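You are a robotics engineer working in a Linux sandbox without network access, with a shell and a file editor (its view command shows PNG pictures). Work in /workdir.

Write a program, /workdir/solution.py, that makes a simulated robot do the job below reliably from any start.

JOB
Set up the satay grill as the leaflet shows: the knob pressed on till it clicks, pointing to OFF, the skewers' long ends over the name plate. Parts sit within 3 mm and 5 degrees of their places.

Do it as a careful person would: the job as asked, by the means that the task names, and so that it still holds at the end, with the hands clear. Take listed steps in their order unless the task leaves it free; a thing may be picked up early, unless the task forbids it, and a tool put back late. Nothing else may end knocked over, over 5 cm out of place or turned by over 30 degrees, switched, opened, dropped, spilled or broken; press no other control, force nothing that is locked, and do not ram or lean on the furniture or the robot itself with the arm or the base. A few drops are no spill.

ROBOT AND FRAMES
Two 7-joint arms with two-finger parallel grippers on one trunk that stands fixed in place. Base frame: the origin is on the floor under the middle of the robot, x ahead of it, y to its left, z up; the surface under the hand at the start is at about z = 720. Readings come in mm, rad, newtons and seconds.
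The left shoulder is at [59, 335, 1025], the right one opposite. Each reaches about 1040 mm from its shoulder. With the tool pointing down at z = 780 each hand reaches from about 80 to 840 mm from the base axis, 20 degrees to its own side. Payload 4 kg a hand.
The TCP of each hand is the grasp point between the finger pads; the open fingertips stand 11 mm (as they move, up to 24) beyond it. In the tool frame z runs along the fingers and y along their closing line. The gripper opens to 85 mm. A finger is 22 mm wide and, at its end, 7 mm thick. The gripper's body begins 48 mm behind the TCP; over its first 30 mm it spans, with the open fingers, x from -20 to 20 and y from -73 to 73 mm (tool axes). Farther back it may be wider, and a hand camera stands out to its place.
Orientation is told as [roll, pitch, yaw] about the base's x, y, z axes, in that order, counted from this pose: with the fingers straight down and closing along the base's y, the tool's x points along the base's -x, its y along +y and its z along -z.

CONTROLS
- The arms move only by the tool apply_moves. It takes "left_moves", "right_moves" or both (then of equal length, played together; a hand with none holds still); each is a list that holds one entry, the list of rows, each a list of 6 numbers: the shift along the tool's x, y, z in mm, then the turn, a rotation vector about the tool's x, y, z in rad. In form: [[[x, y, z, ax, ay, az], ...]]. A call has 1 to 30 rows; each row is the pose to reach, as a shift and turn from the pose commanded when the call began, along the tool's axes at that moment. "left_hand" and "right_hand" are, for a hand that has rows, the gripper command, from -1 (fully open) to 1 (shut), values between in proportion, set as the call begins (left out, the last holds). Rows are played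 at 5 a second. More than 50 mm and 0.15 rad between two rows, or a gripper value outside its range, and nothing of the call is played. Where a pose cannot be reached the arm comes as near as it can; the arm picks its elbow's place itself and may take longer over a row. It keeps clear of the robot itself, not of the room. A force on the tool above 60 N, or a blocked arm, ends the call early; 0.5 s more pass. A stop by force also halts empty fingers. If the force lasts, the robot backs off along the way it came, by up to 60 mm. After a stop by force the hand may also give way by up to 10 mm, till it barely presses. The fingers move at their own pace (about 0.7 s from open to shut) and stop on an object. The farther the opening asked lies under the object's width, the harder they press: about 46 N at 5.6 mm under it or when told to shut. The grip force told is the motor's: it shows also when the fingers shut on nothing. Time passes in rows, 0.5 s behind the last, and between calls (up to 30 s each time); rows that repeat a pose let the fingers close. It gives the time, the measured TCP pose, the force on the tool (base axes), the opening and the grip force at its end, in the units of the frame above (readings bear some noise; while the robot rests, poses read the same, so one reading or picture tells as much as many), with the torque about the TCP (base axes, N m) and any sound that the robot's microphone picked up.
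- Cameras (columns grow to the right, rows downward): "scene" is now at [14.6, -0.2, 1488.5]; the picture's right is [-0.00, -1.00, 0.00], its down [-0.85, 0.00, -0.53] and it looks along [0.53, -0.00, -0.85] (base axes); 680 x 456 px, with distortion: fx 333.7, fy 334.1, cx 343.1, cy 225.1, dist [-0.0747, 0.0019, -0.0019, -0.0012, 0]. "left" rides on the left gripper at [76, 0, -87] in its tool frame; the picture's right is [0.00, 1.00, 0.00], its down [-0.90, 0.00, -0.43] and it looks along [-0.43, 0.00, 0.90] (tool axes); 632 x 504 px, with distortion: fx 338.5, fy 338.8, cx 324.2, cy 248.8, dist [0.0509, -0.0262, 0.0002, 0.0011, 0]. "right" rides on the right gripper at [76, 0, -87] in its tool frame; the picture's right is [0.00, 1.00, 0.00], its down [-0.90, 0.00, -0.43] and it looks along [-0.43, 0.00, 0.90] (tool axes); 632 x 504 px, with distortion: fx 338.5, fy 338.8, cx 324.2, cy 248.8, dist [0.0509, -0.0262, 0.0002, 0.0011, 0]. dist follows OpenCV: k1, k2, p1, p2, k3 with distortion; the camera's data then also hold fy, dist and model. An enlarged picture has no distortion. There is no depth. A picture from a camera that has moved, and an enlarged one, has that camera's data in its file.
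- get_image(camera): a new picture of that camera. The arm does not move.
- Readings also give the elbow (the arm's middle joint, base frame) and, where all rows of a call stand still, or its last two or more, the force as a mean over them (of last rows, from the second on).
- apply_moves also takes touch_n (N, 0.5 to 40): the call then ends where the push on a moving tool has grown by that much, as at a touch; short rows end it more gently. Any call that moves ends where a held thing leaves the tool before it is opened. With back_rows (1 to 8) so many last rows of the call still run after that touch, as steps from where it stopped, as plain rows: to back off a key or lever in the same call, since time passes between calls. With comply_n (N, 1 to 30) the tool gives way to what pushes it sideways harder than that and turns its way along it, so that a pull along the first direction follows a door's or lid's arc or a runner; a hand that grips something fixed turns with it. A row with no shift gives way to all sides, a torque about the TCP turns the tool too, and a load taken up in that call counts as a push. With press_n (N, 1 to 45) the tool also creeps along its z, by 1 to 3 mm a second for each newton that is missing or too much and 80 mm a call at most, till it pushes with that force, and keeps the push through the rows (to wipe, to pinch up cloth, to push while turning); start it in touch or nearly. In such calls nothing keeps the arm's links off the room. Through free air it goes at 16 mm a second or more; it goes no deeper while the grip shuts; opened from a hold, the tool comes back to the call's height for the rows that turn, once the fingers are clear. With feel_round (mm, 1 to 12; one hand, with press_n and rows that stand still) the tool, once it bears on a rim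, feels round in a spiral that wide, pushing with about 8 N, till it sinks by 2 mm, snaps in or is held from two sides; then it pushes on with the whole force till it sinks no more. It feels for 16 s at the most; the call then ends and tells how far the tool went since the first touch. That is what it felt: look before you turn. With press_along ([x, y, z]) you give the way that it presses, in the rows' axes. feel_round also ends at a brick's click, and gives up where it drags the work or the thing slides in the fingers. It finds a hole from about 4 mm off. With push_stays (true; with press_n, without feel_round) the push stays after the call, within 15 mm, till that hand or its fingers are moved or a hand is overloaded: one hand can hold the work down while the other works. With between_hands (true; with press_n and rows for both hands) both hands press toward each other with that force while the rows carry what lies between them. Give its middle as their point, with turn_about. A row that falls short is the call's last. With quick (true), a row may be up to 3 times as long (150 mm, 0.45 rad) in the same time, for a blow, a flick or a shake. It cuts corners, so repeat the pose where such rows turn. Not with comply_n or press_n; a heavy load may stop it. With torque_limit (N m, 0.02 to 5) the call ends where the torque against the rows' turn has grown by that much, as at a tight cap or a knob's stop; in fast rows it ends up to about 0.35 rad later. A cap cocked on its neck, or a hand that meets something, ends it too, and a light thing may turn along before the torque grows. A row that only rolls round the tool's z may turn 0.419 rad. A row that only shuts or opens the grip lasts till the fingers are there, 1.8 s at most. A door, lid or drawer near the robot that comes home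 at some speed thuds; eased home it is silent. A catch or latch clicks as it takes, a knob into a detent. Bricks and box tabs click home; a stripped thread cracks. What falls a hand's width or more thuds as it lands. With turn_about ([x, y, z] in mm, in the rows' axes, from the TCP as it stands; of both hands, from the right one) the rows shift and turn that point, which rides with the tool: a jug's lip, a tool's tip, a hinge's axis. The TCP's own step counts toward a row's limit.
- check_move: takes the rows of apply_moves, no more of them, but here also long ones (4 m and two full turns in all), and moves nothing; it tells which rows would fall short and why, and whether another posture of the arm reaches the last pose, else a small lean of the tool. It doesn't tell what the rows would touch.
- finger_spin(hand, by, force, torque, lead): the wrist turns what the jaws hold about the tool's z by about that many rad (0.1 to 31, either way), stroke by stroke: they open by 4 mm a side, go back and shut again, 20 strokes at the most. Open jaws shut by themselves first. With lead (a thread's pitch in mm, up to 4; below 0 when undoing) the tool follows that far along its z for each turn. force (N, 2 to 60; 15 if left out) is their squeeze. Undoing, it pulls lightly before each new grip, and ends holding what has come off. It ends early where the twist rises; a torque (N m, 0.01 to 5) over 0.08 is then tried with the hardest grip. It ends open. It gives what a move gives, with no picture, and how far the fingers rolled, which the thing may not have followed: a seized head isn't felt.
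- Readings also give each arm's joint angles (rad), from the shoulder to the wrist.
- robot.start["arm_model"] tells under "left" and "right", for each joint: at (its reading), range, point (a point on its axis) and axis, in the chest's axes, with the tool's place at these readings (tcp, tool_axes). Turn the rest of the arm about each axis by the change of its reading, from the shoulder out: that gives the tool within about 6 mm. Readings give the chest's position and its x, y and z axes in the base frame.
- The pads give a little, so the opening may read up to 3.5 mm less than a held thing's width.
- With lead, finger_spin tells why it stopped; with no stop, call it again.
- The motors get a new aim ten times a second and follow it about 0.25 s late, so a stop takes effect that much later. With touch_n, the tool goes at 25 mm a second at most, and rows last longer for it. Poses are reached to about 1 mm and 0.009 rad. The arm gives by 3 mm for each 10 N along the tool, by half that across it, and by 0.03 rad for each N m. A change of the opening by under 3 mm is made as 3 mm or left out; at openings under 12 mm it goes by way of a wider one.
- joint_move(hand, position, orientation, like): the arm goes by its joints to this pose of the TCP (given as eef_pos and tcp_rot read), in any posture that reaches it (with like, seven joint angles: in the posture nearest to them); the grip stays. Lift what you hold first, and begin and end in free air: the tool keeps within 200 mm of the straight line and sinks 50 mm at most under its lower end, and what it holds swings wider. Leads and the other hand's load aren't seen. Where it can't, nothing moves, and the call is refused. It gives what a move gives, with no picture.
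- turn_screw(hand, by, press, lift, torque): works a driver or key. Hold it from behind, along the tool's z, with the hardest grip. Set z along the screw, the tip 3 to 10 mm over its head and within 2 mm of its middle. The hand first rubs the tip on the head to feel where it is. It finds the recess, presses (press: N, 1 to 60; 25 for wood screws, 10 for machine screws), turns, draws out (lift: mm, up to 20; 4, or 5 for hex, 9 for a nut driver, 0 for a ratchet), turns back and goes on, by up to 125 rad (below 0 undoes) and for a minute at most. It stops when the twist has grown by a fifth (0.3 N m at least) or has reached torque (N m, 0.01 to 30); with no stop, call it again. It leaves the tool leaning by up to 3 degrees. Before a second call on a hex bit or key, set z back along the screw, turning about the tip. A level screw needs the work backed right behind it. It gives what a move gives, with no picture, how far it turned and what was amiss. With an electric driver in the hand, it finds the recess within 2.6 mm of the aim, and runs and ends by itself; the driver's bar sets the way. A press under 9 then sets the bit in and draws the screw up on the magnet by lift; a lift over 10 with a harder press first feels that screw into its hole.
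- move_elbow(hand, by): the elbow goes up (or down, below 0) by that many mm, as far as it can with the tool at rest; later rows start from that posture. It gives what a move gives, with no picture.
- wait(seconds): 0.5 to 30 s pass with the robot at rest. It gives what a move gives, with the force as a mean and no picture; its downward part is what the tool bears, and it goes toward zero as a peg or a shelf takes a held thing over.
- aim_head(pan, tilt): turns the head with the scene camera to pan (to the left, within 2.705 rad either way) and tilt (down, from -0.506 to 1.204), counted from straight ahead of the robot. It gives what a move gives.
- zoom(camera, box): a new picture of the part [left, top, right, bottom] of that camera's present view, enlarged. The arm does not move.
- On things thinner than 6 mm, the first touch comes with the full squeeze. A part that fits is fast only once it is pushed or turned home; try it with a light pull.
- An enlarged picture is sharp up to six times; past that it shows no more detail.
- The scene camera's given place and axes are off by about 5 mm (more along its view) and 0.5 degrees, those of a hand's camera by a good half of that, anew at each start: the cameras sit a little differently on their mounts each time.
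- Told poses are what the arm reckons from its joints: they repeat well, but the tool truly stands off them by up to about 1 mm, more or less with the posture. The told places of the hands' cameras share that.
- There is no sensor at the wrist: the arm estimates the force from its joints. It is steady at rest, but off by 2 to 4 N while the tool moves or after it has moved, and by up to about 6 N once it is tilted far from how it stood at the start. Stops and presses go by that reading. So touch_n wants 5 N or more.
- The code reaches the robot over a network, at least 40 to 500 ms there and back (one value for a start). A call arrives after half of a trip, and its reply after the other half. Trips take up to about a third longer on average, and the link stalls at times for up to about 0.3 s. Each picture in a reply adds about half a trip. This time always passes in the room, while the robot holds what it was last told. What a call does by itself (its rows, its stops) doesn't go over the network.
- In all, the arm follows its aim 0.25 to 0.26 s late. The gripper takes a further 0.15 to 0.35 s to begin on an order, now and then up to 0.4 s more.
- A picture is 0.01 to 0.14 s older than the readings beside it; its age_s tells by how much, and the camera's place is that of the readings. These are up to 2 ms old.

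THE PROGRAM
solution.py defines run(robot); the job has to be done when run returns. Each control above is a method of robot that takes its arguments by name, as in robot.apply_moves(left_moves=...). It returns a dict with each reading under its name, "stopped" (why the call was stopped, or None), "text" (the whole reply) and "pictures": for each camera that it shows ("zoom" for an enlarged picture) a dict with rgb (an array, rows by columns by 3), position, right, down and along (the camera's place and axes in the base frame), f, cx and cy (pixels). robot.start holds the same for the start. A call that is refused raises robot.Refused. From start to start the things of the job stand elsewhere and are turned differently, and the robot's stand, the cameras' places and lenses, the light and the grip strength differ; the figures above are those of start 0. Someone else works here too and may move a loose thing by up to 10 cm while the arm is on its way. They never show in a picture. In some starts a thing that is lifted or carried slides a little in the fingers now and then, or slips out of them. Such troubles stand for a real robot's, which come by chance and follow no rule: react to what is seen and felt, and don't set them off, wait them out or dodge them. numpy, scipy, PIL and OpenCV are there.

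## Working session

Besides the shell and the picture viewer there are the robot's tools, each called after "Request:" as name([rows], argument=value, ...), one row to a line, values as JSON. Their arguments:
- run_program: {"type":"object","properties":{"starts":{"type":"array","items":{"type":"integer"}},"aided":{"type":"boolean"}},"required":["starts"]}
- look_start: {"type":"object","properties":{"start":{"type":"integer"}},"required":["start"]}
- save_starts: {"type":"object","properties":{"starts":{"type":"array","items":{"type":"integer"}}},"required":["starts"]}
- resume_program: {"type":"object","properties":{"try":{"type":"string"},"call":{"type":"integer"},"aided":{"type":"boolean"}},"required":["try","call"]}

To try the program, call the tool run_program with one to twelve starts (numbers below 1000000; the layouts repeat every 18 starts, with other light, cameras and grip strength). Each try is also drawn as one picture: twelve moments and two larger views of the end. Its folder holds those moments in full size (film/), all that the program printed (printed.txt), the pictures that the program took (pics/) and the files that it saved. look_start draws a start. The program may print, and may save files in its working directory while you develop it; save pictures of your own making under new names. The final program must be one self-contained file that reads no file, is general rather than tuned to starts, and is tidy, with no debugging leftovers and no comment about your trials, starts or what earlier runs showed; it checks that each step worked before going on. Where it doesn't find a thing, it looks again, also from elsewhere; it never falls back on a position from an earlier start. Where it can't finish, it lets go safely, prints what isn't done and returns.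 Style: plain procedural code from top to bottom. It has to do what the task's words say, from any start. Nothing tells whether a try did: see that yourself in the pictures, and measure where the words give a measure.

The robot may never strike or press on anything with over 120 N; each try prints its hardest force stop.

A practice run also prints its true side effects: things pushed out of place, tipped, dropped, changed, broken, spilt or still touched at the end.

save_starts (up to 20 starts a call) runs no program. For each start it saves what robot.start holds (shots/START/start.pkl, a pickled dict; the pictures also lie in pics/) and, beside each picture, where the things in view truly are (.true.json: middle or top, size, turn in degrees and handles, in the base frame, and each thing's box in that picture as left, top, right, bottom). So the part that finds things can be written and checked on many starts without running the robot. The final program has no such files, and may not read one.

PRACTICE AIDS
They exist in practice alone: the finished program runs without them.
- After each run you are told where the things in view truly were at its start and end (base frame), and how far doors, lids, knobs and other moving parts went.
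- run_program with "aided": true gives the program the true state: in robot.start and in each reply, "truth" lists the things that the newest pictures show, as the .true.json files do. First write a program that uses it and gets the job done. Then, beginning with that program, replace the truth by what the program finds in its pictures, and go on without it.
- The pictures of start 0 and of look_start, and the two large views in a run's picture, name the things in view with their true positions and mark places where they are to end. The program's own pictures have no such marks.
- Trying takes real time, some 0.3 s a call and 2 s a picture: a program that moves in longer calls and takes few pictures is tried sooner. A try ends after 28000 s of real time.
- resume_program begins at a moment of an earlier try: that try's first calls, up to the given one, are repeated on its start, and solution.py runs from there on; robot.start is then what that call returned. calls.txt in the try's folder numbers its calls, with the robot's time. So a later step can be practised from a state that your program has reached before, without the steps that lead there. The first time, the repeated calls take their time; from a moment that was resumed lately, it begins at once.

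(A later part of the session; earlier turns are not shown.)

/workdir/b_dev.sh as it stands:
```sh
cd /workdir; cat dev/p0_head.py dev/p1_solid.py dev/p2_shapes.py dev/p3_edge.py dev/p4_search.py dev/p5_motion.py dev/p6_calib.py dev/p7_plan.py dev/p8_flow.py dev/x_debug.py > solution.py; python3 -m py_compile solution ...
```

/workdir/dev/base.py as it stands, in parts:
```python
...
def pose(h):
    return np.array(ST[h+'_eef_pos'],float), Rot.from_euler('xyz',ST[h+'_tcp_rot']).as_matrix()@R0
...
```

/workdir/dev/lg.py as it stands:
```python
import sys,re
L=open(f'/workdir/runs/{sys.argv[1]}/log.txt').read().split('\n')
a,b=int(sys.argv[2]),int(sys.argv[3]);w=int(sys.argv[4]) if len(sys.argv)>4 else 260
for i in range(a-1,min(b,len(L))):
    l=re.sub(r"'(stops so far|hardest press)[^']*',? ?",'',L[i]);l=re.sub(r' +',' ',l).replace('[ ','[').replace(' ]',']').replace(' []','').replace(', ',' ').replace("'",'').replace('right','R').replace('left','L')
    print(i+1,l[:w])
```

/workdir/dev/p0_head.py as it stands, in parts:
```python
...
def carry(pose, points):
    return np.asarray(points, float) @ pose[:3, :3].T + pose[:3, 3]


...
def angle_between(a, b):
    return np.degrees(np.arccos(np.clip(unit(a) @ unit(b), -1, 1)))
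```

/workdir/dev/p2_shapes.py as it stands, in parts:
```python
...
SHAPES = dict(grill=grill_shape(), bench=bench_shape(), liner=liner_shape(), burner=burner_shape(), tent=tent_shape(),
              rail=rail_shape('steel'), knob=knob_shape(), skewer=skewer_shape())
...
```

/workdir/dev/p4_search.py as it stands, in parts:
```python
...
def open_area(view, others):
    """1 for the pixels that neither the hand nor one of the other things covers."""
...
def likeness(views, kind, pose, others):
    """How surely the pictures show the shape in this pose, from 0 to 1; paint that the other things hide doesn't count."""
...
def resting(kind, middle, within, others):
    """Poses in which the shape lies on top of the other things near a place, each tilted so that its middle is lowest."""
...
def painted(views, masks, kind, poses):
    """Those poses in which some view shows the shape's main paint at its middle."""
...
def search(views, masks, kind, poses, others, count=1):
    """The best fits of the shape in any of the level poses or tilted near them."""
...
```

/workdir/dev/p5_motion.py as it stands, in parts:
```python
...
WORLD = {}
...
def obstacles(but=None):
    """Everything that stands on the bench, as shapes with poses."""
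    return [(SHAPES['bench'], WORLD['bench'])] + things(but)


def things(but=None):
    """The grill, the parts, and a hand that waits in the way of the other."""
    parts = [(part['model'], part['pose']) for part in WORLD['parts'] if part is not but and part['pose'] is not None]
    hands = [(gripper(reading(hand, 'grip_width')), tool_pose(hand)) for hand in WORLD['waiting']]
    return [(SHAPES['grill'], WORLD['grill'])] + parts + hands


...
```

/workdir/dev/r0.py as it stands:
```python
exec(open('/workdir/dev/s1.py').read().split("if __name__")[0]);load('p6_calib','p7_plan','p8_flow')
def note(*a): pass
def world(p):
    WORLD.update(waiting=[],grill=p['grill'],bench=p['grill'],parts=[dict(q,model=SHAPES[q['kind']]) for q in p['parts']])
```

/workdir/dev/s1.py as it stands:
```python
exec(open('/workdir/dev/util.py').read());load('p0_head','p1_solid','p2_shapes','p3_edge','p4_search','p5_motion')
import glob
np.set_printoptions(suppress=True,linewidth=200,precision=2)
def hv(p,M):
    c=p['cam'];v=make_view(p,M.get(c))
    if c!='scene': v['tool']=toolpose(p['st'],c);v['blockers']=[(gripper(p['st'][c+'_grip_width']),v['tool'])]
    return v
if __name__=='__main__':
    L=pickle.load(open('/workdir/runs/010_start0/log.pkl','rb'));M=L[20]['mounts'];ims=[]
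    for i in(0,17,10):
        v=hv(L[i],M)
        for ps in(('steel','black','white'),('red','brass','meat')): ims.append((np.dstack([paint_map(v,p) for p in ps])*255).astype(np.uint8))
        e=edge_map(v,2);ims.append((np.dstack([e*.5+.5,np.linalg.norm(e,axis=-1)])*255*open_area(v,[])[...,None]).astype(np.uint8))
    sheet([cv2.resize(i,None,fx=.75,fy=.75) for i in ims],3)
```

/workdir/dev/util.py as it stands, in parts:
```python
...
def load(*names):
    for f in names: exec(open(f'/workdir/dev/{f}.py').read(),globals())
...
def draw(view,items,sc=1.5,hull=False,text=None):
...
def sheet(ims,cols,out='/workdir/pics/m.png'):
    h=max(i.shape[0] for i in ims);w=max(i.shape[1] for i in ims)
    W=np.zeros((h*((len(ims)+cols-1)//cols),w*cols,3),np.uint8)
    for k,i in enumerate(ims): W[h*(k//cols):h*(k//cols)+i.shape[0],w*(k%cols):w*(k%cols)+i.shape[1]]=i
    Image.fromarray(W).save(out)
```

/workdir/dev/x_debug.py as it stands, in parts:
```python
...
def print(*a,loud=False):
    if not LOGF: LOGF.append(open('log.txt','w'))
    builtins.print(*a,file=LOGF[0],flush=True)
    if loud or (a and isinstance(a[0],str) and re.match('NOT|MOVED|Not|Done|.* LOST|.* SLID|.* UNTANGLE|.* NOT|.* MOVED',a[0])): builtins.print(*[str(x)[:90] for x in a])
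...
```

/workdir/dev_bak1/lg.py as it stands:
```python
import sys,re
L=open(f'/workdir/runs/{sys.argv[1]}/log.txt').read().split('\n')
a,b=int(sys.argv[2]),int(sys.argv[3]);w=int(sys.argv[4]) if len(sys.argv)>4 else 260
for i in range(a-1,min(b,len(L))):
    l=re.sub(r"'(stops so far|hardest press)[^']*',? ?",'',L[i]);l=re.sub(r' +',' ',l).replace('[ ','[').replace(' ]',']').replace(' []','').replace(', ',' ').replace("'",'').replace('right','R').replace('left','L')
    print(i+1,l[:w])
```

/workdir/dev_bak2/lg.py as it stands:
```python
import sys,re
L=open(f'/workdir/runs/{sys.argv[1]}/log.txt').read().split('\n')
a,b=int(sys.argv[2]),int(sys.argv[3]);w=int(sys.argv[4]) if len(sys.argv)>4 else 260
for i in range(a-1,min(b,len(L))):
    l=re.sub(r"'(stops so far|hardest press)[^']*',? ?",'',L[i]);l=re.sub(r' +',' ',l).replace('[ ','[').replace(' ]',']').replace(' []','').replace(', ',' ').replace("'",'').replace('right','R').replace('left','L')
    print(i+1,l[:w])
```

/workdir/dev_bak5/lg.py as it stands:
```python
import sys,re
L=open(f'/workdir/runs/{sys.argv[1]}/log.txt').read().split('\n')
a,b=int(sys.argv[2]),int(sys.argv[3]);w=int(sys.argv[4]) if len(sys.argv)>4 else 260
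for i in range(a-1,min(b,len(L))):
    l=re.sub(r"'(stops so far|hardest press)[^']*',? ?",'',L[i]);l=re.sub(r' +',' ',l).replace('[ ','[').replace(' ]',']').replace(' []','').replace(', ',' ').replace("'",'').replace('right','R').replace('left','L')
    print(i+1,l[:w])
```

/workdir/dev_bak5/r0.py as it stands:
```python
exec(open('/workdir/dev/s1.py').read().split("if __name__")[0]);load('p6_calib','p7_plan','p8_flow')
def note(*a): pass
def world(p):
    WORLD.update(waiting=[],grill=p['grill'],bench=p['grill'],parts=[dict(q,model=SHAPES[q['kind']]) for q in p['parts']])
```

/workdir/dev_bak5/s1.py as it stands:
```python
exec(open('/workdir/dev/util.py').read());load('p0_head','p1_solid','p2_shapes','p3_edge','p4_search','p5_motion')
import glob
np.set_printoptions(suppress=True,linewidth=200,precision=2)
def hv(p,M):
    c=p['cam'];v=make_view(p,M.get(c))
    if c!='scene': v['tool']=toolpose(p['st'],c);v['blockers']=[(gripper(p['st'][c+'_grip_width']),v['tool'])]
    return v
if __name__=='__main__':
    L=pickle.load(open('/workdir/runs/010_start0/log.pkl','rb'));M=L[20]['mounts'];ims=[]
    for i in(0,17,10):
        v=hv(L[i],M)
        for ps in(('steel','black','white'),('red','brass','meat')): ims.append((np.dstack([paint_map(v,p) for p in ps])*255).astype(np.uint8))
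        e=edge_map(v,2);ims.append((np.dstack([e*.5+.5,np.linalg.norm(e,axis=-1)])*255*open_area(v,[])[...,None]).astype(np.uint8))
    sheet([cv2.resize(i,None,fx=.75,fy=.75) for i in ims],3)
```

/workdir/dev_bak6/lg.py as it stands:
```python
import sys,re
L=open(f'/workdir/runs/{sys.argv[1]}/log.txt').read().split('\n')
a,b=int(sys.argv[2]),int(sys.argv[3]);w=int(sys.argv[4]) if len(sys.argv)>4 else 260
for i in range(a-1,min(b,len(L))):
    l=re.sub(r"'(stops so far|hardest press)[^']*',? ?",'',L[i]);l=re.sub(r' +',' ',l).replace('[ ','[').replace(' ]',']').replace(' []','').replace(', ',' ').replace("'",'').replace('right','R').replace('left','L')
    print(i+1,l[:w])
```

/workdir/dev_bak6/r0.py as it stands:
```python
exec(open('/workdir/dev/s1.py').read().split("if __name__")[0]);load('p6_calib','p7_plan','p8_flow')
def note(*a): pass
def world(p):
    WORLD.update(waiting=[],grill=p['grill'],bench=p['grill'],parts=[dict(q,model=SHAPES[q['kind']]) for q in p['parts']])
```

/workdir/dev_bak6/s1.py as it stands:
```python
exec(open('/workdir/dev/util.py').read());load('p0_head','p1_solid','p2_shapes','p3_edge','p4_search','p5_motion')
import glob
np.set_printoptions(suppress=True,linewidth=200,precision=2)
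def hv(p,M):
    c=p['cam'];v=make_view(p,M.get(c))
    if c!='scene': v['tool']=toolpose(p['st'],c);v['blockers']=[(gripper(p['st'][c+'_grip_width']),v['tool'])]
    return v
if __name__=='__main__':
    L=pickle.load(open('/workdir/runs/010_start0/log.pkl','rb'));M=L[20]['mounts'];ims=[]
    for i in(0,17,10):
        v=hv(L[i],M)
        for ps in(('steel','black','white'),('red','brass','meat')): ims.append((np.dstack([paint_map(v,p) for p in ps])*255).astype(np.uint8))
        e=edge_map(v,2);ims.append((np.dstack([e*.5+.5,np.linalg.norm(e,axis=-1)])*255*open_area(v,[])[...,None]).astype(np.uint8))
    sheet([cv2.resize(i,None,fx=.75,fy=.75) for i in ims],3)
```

```bash
cd /workdir; export OMP_NUM_THREADS=1 OPENBLAS_NUM_THREADS=1; cat > dev/q5.py <<'E'
exec(open("/workdir/dev/r0.py").read())
NAMES={'drip liner':'liner','burner tube':'burner','flame tent':'tent','notched rail':'rail','grill knob':'knob','satay skewer':'skewer','grill body':'grill'}
def gains(L): return {h:87/np.median([np.median(p['rgb'].mean(-1)) for p in L if p['cam']==h][:5]) for h in('left','right')}
def truths(p,k):
    T=p.get('truth') or []
    T=T['things'] if isinstance(T,dict) else T
    return [t for t in T if NAMES.get(t['name'])==k]
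LOGS={}
def case(run,i):
    if run not in LOGS: L=pickle.load(open(f'/workdir/runs/{run}/log.pkl','rb'));LOGS[run]=L,gains(L)
    L,g=LOGS[run];p=L[i];world(p);f=p['fits']['found'];part=WORLD['parts'][f[2]]
    return p,part,hv(dict(p,rgb=np.float32(p['rgb'])*g[p['cam']]),p['mounts']),f[1]
def err(p,k,pose):
    c=carry(pose,SHAPES[k]['box'].mean(0));ts=truths(p,k)
    if not ts: return 'unseen'
    t=min(ts,key=lambda t:np.linalg.norm(t['centre']-c));return f"d={np.linalg.norm(t['centre']-c):.0f} tilt {angle_between(pose[:3,2],(0,0,1)):.0f}/{t['tilt']}"
CASES={'023_start0':[19,20,21,41,42,43,59,60,61,74,75,76,120,121,122],'023_start1':[19,20,21,45,46,47,132,133,134,190,191,192,216,217],'023_start5':[19,20,21],'023_start8':[19,20,21,48,49,50,177,178,179,186,187,188]}
if __name__=='__main__':
  ims=[]
  for run,ids in CASES.items():
    for i in ids:
        try: p,part,v,old=case(run,i)
        except (KeyError,IndexError): continue
        k=part['kind'];oth=things(part);masks=[open_area(v,[(m,w) for m,w in oth if m is part['model']])]
        t=time.time();P=resting(k,np.r_[part['pose'][:2,3],WORLD['bench'][2,3]],148,obstacles(part));t1=time.time()-t
        P2=painted([v],masks,k,P);fits=search([v],masks,k,P2,oth)
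        print(run[-1],i,k,'old',round(likeness([v],k,old,oth),2),err(p,k,old),'| new',*[(round(l,2),err(p,k,q)) for l,q in fits],len(P),len(P2),round(t1,1),round(time.time()-t,1),flush=True)
        ims.append(draw(v,[(part['model'],q) for l,q in fits],.4,text=f'{run[-1]} {i}'))
  sheet(ims,7)
E
python3 dev/q5.py
```

```text
0 19 liner old 0.17 d=242 tilt 0/14 | new (np.float64(0.28), 'd=51 tilt 22/14') 162797 70105 3.1 4.5
0 20 liner old 0.2 d=244 tilt 9/14 | new (np.float64(0.24), 'd=335 tilt 35/14') 162797 76899 3.2 4.9
0 21 liner old 0.19 d=72 tilt 0/14 | new (np.float64(0.4), 'd=300 tilt 6/14') 162797 82714 3.2 4.6
0 41 tent old 0.33 d=107 tilt 0/19 | new (np.float64(0.24), 'd=9 tilt 13/19') 111893 42737 0.6 1.9
0 42 tent old 0.05 d=108 tilt 0/19 | new (np.float64(0.45), 'd=1 tilt 19/19') 109115 37729 0.6 1.9
0 43 tent old 0.16 d=116 tilt 0/19 | new (np.float64(0.24), 'd=15 tilt 13/19') 109030 40637 0.7 2.4
0 59 tent old 0.23 d=142 tilt 11/150 | new (np.float64(0.2), 'd=146 tilt 35/19') 112500 54285 0.7 2.4
0 60 tent old 0.22 d=159 tilt 9/19 | new (np.float64(0.31), 'd=102 tilt 33/19') 112500 52463 0.7 2.3
0 61 tent old 0.07 d=174 tilt 0/19 | new (np.float64(0.26), 'd=118 tilt 25/19') 112500 48969 0.7 2.2
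0 74 tent old 0.19 d=125 tilt 0/19 | new (np.float64(0.2), 'd=109 tilt 33/19') 97539 30292 0.6 1.8
0 75 tent old 0.21 d=116 tilt 12/19 | new (np.float64(0.18), 'd=71 tilt 45/19') 97539 35818 0.6 1.8
0 76 tent old 0.18 d=127 tilt 0/19 | new (np.float64(0.3), 'd=173 tilt 0/19') 97539 38663 0.6 1.8
0 120 skewer old 0.53 d=1 tilt 0/46 | new (np.float64(0.53), 'd=2 tilt 0/46') 390913 68666 0.6 2.0
0 121 skewer old 0.55 d=2 tilt 0/46 | new (np.float64(0.51), 'd=2 tilt 0/46') 393750 43776 0.5 1.9
1 19 liner old 0.28 d=124 tilt 12/8 | new (np.float64(0.21), 'd=83 tilt 22/8') 176140 77270 2.7 4.3
1 20 liner old 0.06 d=280 tilt 0/8 | new (np.float64(0.22), 'd=154 tilt 39/8') 176140 85564 2.7 4.1
1 21 liner old 0.13 d=104 tilt 0/8 | new (np.float64(0.48), 'd=335 tilt 0/8') 176140 73090 2.7 4.1
1 45 tent old 0.34 d=71 tilt 0/36 | new (np.float64(0.21), 'd=48 tilt 0/36') 108412 36418 0.6 1.8
1 46 tent old 0.23 d=71 tilt 0/36 | new (np.float64(0.24), 'd=51 tilt 6/0') 103230 30881 0.7 2.4
1 47 tent old 0.27 d=73 tilt 0/36 | new (np.float64(0.17), 'd=61 tilt 6/0') 103189 36612 0.8 2.1
1 132 tent old 0.61 d=1 tilt 0/0 | new (np.float64(0.29), 'd=129 tilt 6/36') 94034 32105 0.6 1.8
1 133 tent old 0.62 d=1 tilt 0/0 | new (np.float64(0.6), 'd=1 tilt 0/0') 72799 11733 0.6 1.8
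1 190 skewer old 0.47 d=126 tilt 0/72 | new (np.float64(0.45), 'd=113 tilt 33/72') 393750 125959 0.5 2.1
1 191 skewer old 0.09 d=126 tilt 0/0 | new (np.float64(0.6), 'd=5 tilt 6/72') 393750 88973 0.5 2.1
1 216 skewer old 0.38 d=111 tilt 0/28 | new (np.float64(0.39), 'd=67 tilt 33/28') 390850 99122 0.5 2.0
1 217 skewer old 0.72 d=5 tilt 0/130 | new (np.float64(0.68), 'd=4 tilt 6/130') 393750 89469 0.5 2.0
5 19 liner old 0.08 d=192 tilt 0/10 | new (np.float64(0.46), 'd=245 tilt 0/10') 171039 77527 2.6 4.1
5 20 liner old 0.26 d=202 tilt 0/10 | new (np.float64(0.21), 'd=230 tilt 33/10') 171039 88080 2.8 4.3
5 21 liner old 0.07 d=38 tilt 0/10 | new (np.float64(0.64), 'd=1 tilt 13/10') 171039 88058 3.9 5.3
8 19 liner old 0.23 d=274 tilt 0/30 | new (np.float64(0.42), 'd=367 tilt 0/30') 170848 69398 2.8 4.0
8 20 liner old 0.15 d=315 tilt 0/30 | new (np.float64(0.43), 'd=367 tilt 0/30') 170848 73814 2.8 4.2
8 21 liner old 0.26 d=336 tilt 1/30 | new (np.float64(0.4), 'd=335 tilt 0/30') 170848 81613 2.7 3.9
8 48 tent old 0.35 d=178 tilt 0/0 | new (np.float64(0.35), 'd=149 tilt 31/0') 112500 39728 0.6 1.8
8 49 tent old 0.19 d=117 tilt 0/0 | new (np.float64(0.14), 'd=85 tilt 45/0') 102741 42682 0.6 1.9
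8 50 tent old 0.19 d=125 tilt 0/0 | new (np.float64(0.18), 'd=97 tilt 45/0') 102741 44625 0.7 2.4
8 177 skewer old 0.45 d=1 tilt 0/180 | new (np.float64(0.45), 'd=2 tilt 0/180') 393750 121228 0.6 2.8
8 178 skewer old 0.45 d=1 tilt 0/180 | new (np.float64(0.49), 'd=1 tilt 0/180') 372938 67143 0.6 2.6
8 186 skewer old 0.4 d=9 tilt 0/35 | new (np.float64(0.44), 'd=1 tilt 6/35') 373692 19112 0.7 2.5
8 187 skewer old 0.49 d=2 tilt 4/35 | new (np.float64(0.42), 'd=10 tilt 0/35') 383012 32725 0.7 2.6
8 188 skewer old 0.44 d=1 tilt 4/35 | new (np.float64(0.39), 'd=10 tilt 0/35') 383006 40400 0.7 2.6<string>:234: RuntimeWarning: invalid value encountered in multiply
```

View /workdir/pics/m.png

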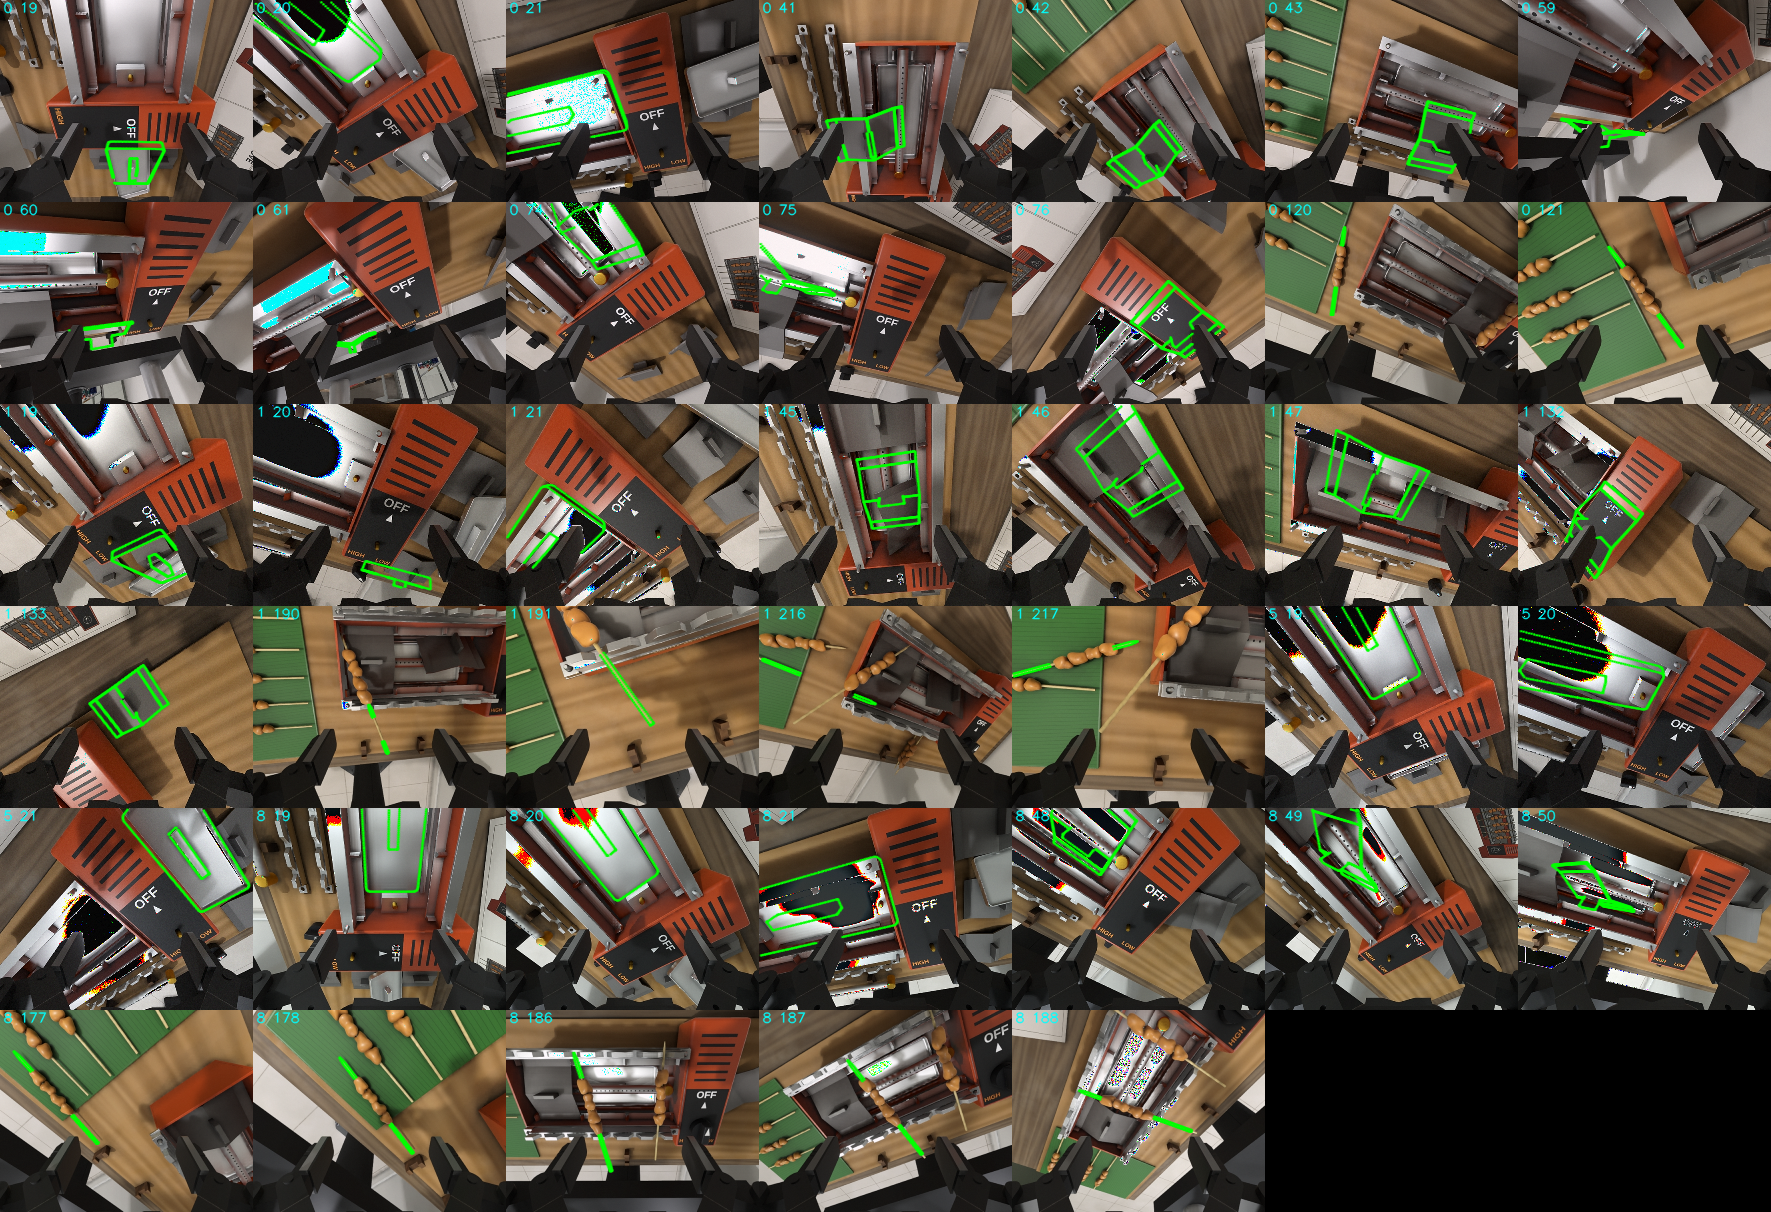

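```bash
cd /workdir; for r in 021_start76 022_start79 013_start45 012_start24; do echo == $r; n=$(grep -n -E "w 0\.[0-9] " runs/$r/log.txt | grep -v "_hand" | head -3 | cut -d: -f1); for k in $n; do echo -- $k; python3 dev/lg.py $r $((k-3)) $((k+9)) 175 | grep -v -E "joint_move" | sed 's/ F .* w / w /; s/ elb .* q [^]]*]//' ; done | head -34; done; grep -h "cal #" runs/021_start76/log.txt runs/022_start79/log.txt | tail -4
```

```text
== 021_start76
-- 66
63  [139.7] R n=5 {R_hand: 1.0} pos [516.9 -452.9 767.4] rot [0.002 -0.002 -2.953] w 12.0 39.0 
64  [142.7] R n=11 {touch_n: 12} pos [516.7 -452.6 809.2] rot [0.002 -0.004 -2.953] w 12.0 38.4 
65 liner held #18 [-0.62 -0.21 -2.15] [-0.03 -0.24 0.22] [0.65 0.65 0.61] 
66  [147.8] R n=28 {} pos [517.0 -452.7 866.2] rot [0.003 0.0 -2.953] w 0.0 30.0 [stopped in row 4 (R hand): 
67  [150.2] R n=5 {R_hand: 0.51} pos [516.6 -452.7 866.5] rot [0.002 -0.002 -2.953] w 20.9 0.0 
68  [153.1] R n=10 {touch_n: 15} pos [516.6 -452.8 908.5] rot [0.003 -0.002 -2.953] w 20.9 0.1 
69  [156.7] R n=10 {R_hand: -1.0} pos [514.1 -431.7 914.4] rot [0.126 0.255 -2.934] w 85.3 0.0 
70 liner found #19 0.76 [-0.17 -0.8 1.99] [0.14 0.27 0.09] 
71 == liner located #19 [-448.57 68.92 -18.] [-0.03 0.07 -78.96] cpu 51.5
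72 liner plan #19 (np.float64(9.4) [536.42 -449.97 767.74] [-0.04 -0.09 -168.89] 23)
73  [160.8] R n=5 {R_hand: 0.46} pos [514.1 -431.7 914.3] rot [0.126 0.255 -2.934] w 23.2 0.1 
74  [164.7] R n=12 {R_hand: 0.46} pos [535.8 -450.4 809.7] rot [0.003 0.0 -2.948] w 23.2 0.1 
75 liner hover #20 [-0.22 -0.12 -0.37] [0.05 -0.06 -0.03] 0.78 1.02 
-- 269
266  [538.2] R n=3 {touch_n: 12} pos [520.2 -5.9 872.4] rot [0.084 0.0 -1.569] w 20.9 0.1 
267  [540.8] R n=9 {touch_n: 9} pos [522.5 -5.9 848.1] rot [0.084 0.0 -1.569] w 20.9 0.0 
268  [543.0] R n=5 {R_hand: 1.0} pos [521.8 -6.0 848.5] rot [0.082 0.002 -1.567] w 9.9 38.6 
269  [545.5] R n=11 {touch_n: 12} pos [522.2 -6.0 890.5] rot [0.084 0.0 -1.562] w 0.0 31.3 [stopped in row 10 (R
270 rail NOT lifted #57
271  [547.7] R n=5 {R_hand: 0.55} pos [522.2 -6.0 890.6] rot [0.084 0.0 -1.562] w 18.8 0.1 
272  [550.6] R n=10 {touch_n: 15} pos [518.7 -5.9 932.6] rot [0.084 0.0 -1.562] w 18.8 0.3 
273  [552.4] R n=5 {R_hand: -1.0} pos [523.6 17.1 953.4] rot [-0.002 0.0 -1.564] w 85.3 0.0 
274 rail found #58 0.39 [-0.96 3.15 -0.07] [-4.82 0.08 1.95] 
275 == rail located #58 [-0.43 4.55 0.19] [-0.01 -0. 2.38] cpu 121.9
276 rail grill #58 [-0.47 0.04 -0.82] [0.01 -0. 0.07] [0.54 2847.78]
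277 rail plan #58 (np.float64(6.8) [527.67 -4.84 848.94] [-0.01 0. -87.55] 21)
278  [558.0] R n=5 {R_hand: 0.51} pos [523.6 17.1 953.6] rot [0.0 0.0 -1.564] w 20.9 0.0 
== 022_start79
-- 125
122  [267.2] R n=11 {touch_n: 12} pos [479.5 -302.0 821.2] rot [-0.004 -0.173 -3.14] w 5.2 34.1 
123 tent SLID 29 [0.1 -0.65 -11.82] [-0.06 -0.37 -0.05]
124 tent held #29 [0.1 -0.65 -11.82] [-0.06 -0.37 -0.05] [0.07 0.52 0.52] 
125  [273.0] R n=26 {} pos [589.1 -34.6 905.8] rot [-0.012 -0.136 2.031] w 0.0 29.5 [stopped in row 16 (R hand):
126  [275.3] R n=5 {R_hand: 0.65} pos [589.1 -34.5 905.8] rot [-0.012 -0.136 2.031] w 14.8 0.1 
127  [278.3] R n=10 {touch_n: 15} pos [591.1 -39.7 947.3] rot [-0.012 -0.136 2.031] w 14.8 0.0 
128  [283.0] R n=10 {R_hand: -1.0} pos [569.2 4.1 883.3] rot [-0.014 0.569 2.025] w 85.2 0.1 
129 tent found #30 0.34 [-34.25 51.13 25.89] [0.9 2.62 64.03] 
130 tent MOVED or unsure 30 0.34 [-34.25 51.13 25.89] [0.9 2.62 64.03]
131  [293.4] R n=18 {R_hand: -1.0} pos [610.9 16.0 917.8] rot [0.002 0.173 -2.527] w 85.2 0.1 
132 tent found #31 0.22 [14.58 17.61 -25.14] [-0.05 -0.01 0.55] 
133 tent MOVED or unsure 31 0.22 [14.58 17.61 -25.14] [-0.05 -0.01 0.55]
134  [305.5] R n=9 {R_hand: -1.0} pos [615.5 12.8 917.7] rot [0.002 0.171 -1.913] w 85.2 0.1 
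== 013_start45
-- 129
126  [275.8] R n=3 {touch_n: 12} pos [346.7 -356.2 802.9] rot [0.002 0.003 2.267] w 16.8 0.0 
127  [278.5] R n=9 {touch_n: 9} pos [346.4 -356.2 778.7] rot [0.002 0.003 2.267] w 16.8 0.0 
128  [280.9] R n=5 {R_hand: 1.0} pos [346.6 -356.2 778.8] rot [0.002 0.003 2.267] w 6.0 47.5 
129  [283.1] R n=11 {touch_n: 12} pos [346.3 -356.9 811.3] rot [0.0 0.003 2.269] w 0.0 39.0 [stopped in row 8 
130 tent NOT lifted #28
131  [285.4] R n=5 {R_hand: 0.65} pos [346.4 -356.9 811.4] rot [0.002 0.003 2.267] w 14.8 0.0 
132  [288.4] R n=10 {touch_n: 15} pos [346.2 -356.9 853.5] rot [0.002 0.003 2.267] w 14.8 0.1 
133  [290.5] R n=5 {R_hand: -1.0} pos [351.0 -362.0 835.3] rot [0.004 0.002 2.269] w 85.2 0.1 
134 tent found #29 0.65 [-0.3 -0.88 0.96] [0.03 0.2 -1.25] 
135 == tent located #29 [-386.8 187.16 -57.04] [0.05 -0.02 -140.87] cpu 74.5
136 tent plan #29 (np.float64(3.9) [345.87 -357.78 779.15] [0.01 -0.05 128.76] 17)
137  [295.7] R n=5 {R_hand: 0.6} pos [351.0 -361.9 835.4] rot [0.004 0.002 2.269] w 17.6 0.0 
138  [297.7] R n=5 {R_hand: 0.6} pos [346.1 -358.5 820.9] rot [0.005 0.002 2.243] w 17.6 0.0 
-- 254
251  [547.4] R n=5 {R_hand: 1.0} pos [421.9 -30.9 764.7] rot [0.281 0.0 -1.574] w 10.0 49.0 
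252  [550.5] R n=11 {touch_n: 12} pos [421.8 -31.7 806.0] rot [0.281 -0.002 -1.574] w 10.0 48.6 
253 rail held #51 [-0.23 0.21 0.6] [0. -0.17 -0.31] [0.75 0.71 0.71] 
254  [553.5] R n=15 {} pos [421.3 -31.1 872.5] rot [0.279 0.0 -1.574] w 0.0 38.2 [stopped in row 4 (R hand): th
255  [555.8] R n=5 {R_hand: 0.55} pos [421.5 -31.0 872.7] rot [0.281 -0.002 -1.574] w 18.8 0.0 
256  [558.8] R n=10 {touch_n: 15} pos [410.2 -31.3 912.5] rot [0.281 -0.002 -1.574] w 18.8 0.0 
257  [571.0] R n=6 {R_hand: -1.0} pos [392.5 -7.9 862.8] rot [0.277 -0.002 -1.576] w 85.2 0.1 
258 rail found #52 0.23 [12.6 39.08 103.1] [-0.17 -25.02 -178.05] 
259 rail MOVED or unsure 52 0.23 [12.6 39.08 103.1] [-0.17 -25.02 -178.05]
260  [578.5] R n=14 {R_hand: -1.0} pos [452.0 -25.1 978.2] rot [0.002 -0.002 -2.185] w 85.2 0.0 
261 rail found #53 0.16 [-10.83 -33.58 -25.5] [0.07 -0.05 -179.91] 
262 rail MOVED or unsure 53 0.16 [-10.83 -33.58 -25.5] [0.07 -0.05 -179.91]
263  [586.9] R n=9 {R_hand: -1.0} pos [460.1 -36.2 978.7] rot [0.0 0.0 -2.796] w 85.2 0.0 
== 012_start24
-- 340
337  [602.1] L n=5 {L_hand: 1.0} pos [510.7 236.4 769.7] rot [-0.003 0.0 -1.613] w 2.8 34.3 
338  [605.0] L n=11 {touch_n: 12} pos [510.8 237.2 812.3] rot [-0.003 0.0 -1.613] w 2.8 34.7 
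339 skewer held #63 [0.01 -0.05 -0.07] [0. 0.03 -0.18] [0.41] est-truth [0.3 1. 2.4] truth [513.0 300.0 790.0] -2.0 0
340  [607.3] L n=24 {} pos [511.0 236.5 873.4] rot [-0.002 0.0 -1.613] w 0.0 28.7 [stopped in row 4 (L hand): 
341  [609.3] L n=5 {L_hand: 0.71} pos [511.1 236.5 873.4] rot [-0.003 0.0 -1.613] w 12.8 0.1 
342  [612.1] L n=10 {touch_n: 15} pos [511.2 237.0 915.5] rot [-0.003 0.0 -1.613] w 12.8 0.0 
343  [615.1] L n=7 {L_hand: -1.0} pos [514.4 314.6 847.8] rot [-0.005 0.004 -1.612] w 84.8 0.0 
344 skewer found #64 0.67 [-2.79 -0.13 4.33] [0.11 -0.05 -0.23] est-truth [0.5 0.1 1.8] truth [513.0 303.0 748.0] -2.0 0
345 == skewer located #64 [171.21 -421.97 -88.67] [0.02 -0.02 87.29] cpu 118.0
346 skewer plan #64 (np.float64(9.0) [510.34 239.54 769.91] [-0.02 -0.02 -92.83] 14.5)
347  [620.0] L n=5 {L_hand: 0.66} pos [514.4 314.5 847.8] rot [-0.005 0.002 -1.612] w 14.4 0.1 
348  [621.9] L n=6 {L_hand: 0.66} pos [510.5 239.2 812.2] rot [-0.005 0.0 -1.619] w 14.4 0.1 
349 skewer hover #65 [-0.39 0.38 0.07] [-0. -0.02 0.06] 0.74 1.11 est-truth [0.9 0.5 1.9] truth [513.0 303.0 748.0] -2.0 0
 cal #5 left [585.5  -5.2 735. ] yaw -0.04 tilt 0.0 [-0.1   2.32  5.3 ] [ 0.    0.01 -0.17]
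 cal #12 right [585.1  -5.2 735. ] yaw 0.08 tilt 0.0 [-1.8   0.29 -5.55] [ 0.04  0.07 -0.23]
 cal #5 left [634.7  -5.4 735. ] yaw 0.02 tilt 0.0 [ 1.72 -1.65  1.92] [-0.17 -0.1   0.04]
 cal #12 right [635.8  -5.2 735. ] yaw -0.03 tilt 0.0 [ 3.7  -0.35 -6.14] [ 0.01 -0.01  0.12]
```

```bash
cd /workdir; cp dev/p4_search.py dev/old_p4_resting.py; cp dev/p3_edge.py dev/old_p3_cross.py; cp dev_bak6/p3_edge.py dev_bak6/p4_search.py dev/; diff -r dev dev_bak6 | grep -v "^Only" | head -70; sh b_dev.sh
```

```text
diff -r dev/p7_plan.py dev_bak6/p7_plan.py
130,141d129
< def roomy_place(part):
<     """The nearest pose in which the held part stands level on the board with room for the hand, or else the pose it was taken from."""
<     model, around, start = part['model'], obstacles(part), inverse(WORLD['bench']) @ part['pose']
<     for place in sorted(grid((*start[:2, 3], 0), 200, 20), key=lambda place: np.linalg.norm(place - start[:3, 3])):
<         level = frame(place, turn('z', heading(part['seat'] if part['kind'] == 'knob' else start)))
<         pose, tool = WORLD['bench'] @ level, WORLD['bench'] @ level @ inverse(part['held'])
<         if (on_board(carry(level, model['hull'])) and strain(part['hand'], tool, 40) < 40
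<                 and clearance(model, shifted(pose, (0, 0, 9)), around) > 8 and clearance(gripper(part['width'] + 22), tool, around) > 3):
<             return pose
<     return part['pose']
< 
< 
164,169d151
< def on_board(points):
<     """Whether all the points, in the bench's frame, are over the board."""
<     low, high = np.transpose(BOARD[:2])
<     return ((low < points[..., :2]) & (points[..., :2] < high)).all()
< 
< 
173c155,156
<     return (on_board(middle) or abs(roll_of(pose)) < 25) and distances(SHAPES['bench'], WORLD['bench'], carry(pose, SHAPES[kind]['hull'])).min() > -7
---
>     on_board = all(low < at < high for at, (low, high) in zip(middle[:2], BOARD))
>     return (on_board or abs(roll_of(pose)) < 25) and distances(SHAPES['bench'], WORLD['bench'], carry(pose, SHAPES[kind]['hull'])).min() > -7
diff -r dev/p8_flow.py dev_bak6/p8_flow.py
106c106
< def deliver(part, choosy):
---
> def deliver(part):
108c108
<     A part that has slid to the fingertips as it was lifted is not carried, and if choosy neither is a knob that was taken askew."""
---
>     A part that has slid to the fingertips as it was lifted is not carried."""
110d109
<     askew = choosy and part['kind'] == 'knob' and abs(aim(hand)[:3, 1] @ part['pose'][:3, 2]) > 0.2
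115c114
<     if askew or not follow_hold(part, look(hand)) or np.linalg.norm((part['held'] - gripped)[:3, 3]) > 7:
---
>     if not follow_hold(part, look(hand)) or np.linalg.norm((part['held'] - gripped)[:3, 3]) > 7:
141c140
<     """Lower the part till it touches, near where it was taken from; a lost part is reckoned to lie below the hand."""
---
>     """Lower the part till it touches, if possible where it was taken from; a lost part is reckoned to lie below the hand."""
144,145c143,144
<         above = shifted((part['pose'] if part['round'] else roomy_place(part)) @ inverse(part['held']), (0, 0, HOVER))
<         if np.linalg.norm(difference(above, aim(hand)) * (1, 1, 0, 150, 150, 150)) > 8:
---
>         above = shifted(part['pose'] @ inverse(part['held']), (0, 0, HOVER))
>         if np.linalg.norm(above[:2, 3] - aim(hand)[:2, 3]) > 5:
203c202
<     for attempt in range(9):
---
>     for attempt in range(7):
212c211
<         if attempt == 8 or (plan is None and part['kind'] not in ENDS):
---
>         if attempt == 6 or (plan is None and part['kind'] not in ENDS):
214,215c213,214
<         if pick(part, plan, min(attempt, 5)) if plan else pick_fallen(part, min(attempt, 5)):
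<             if not deliver(part, attempt < 4):
---
>         if pick(part, plan, attempt) if plan else pick_fallen(part, attempt):
>             if not deliver(part):
```

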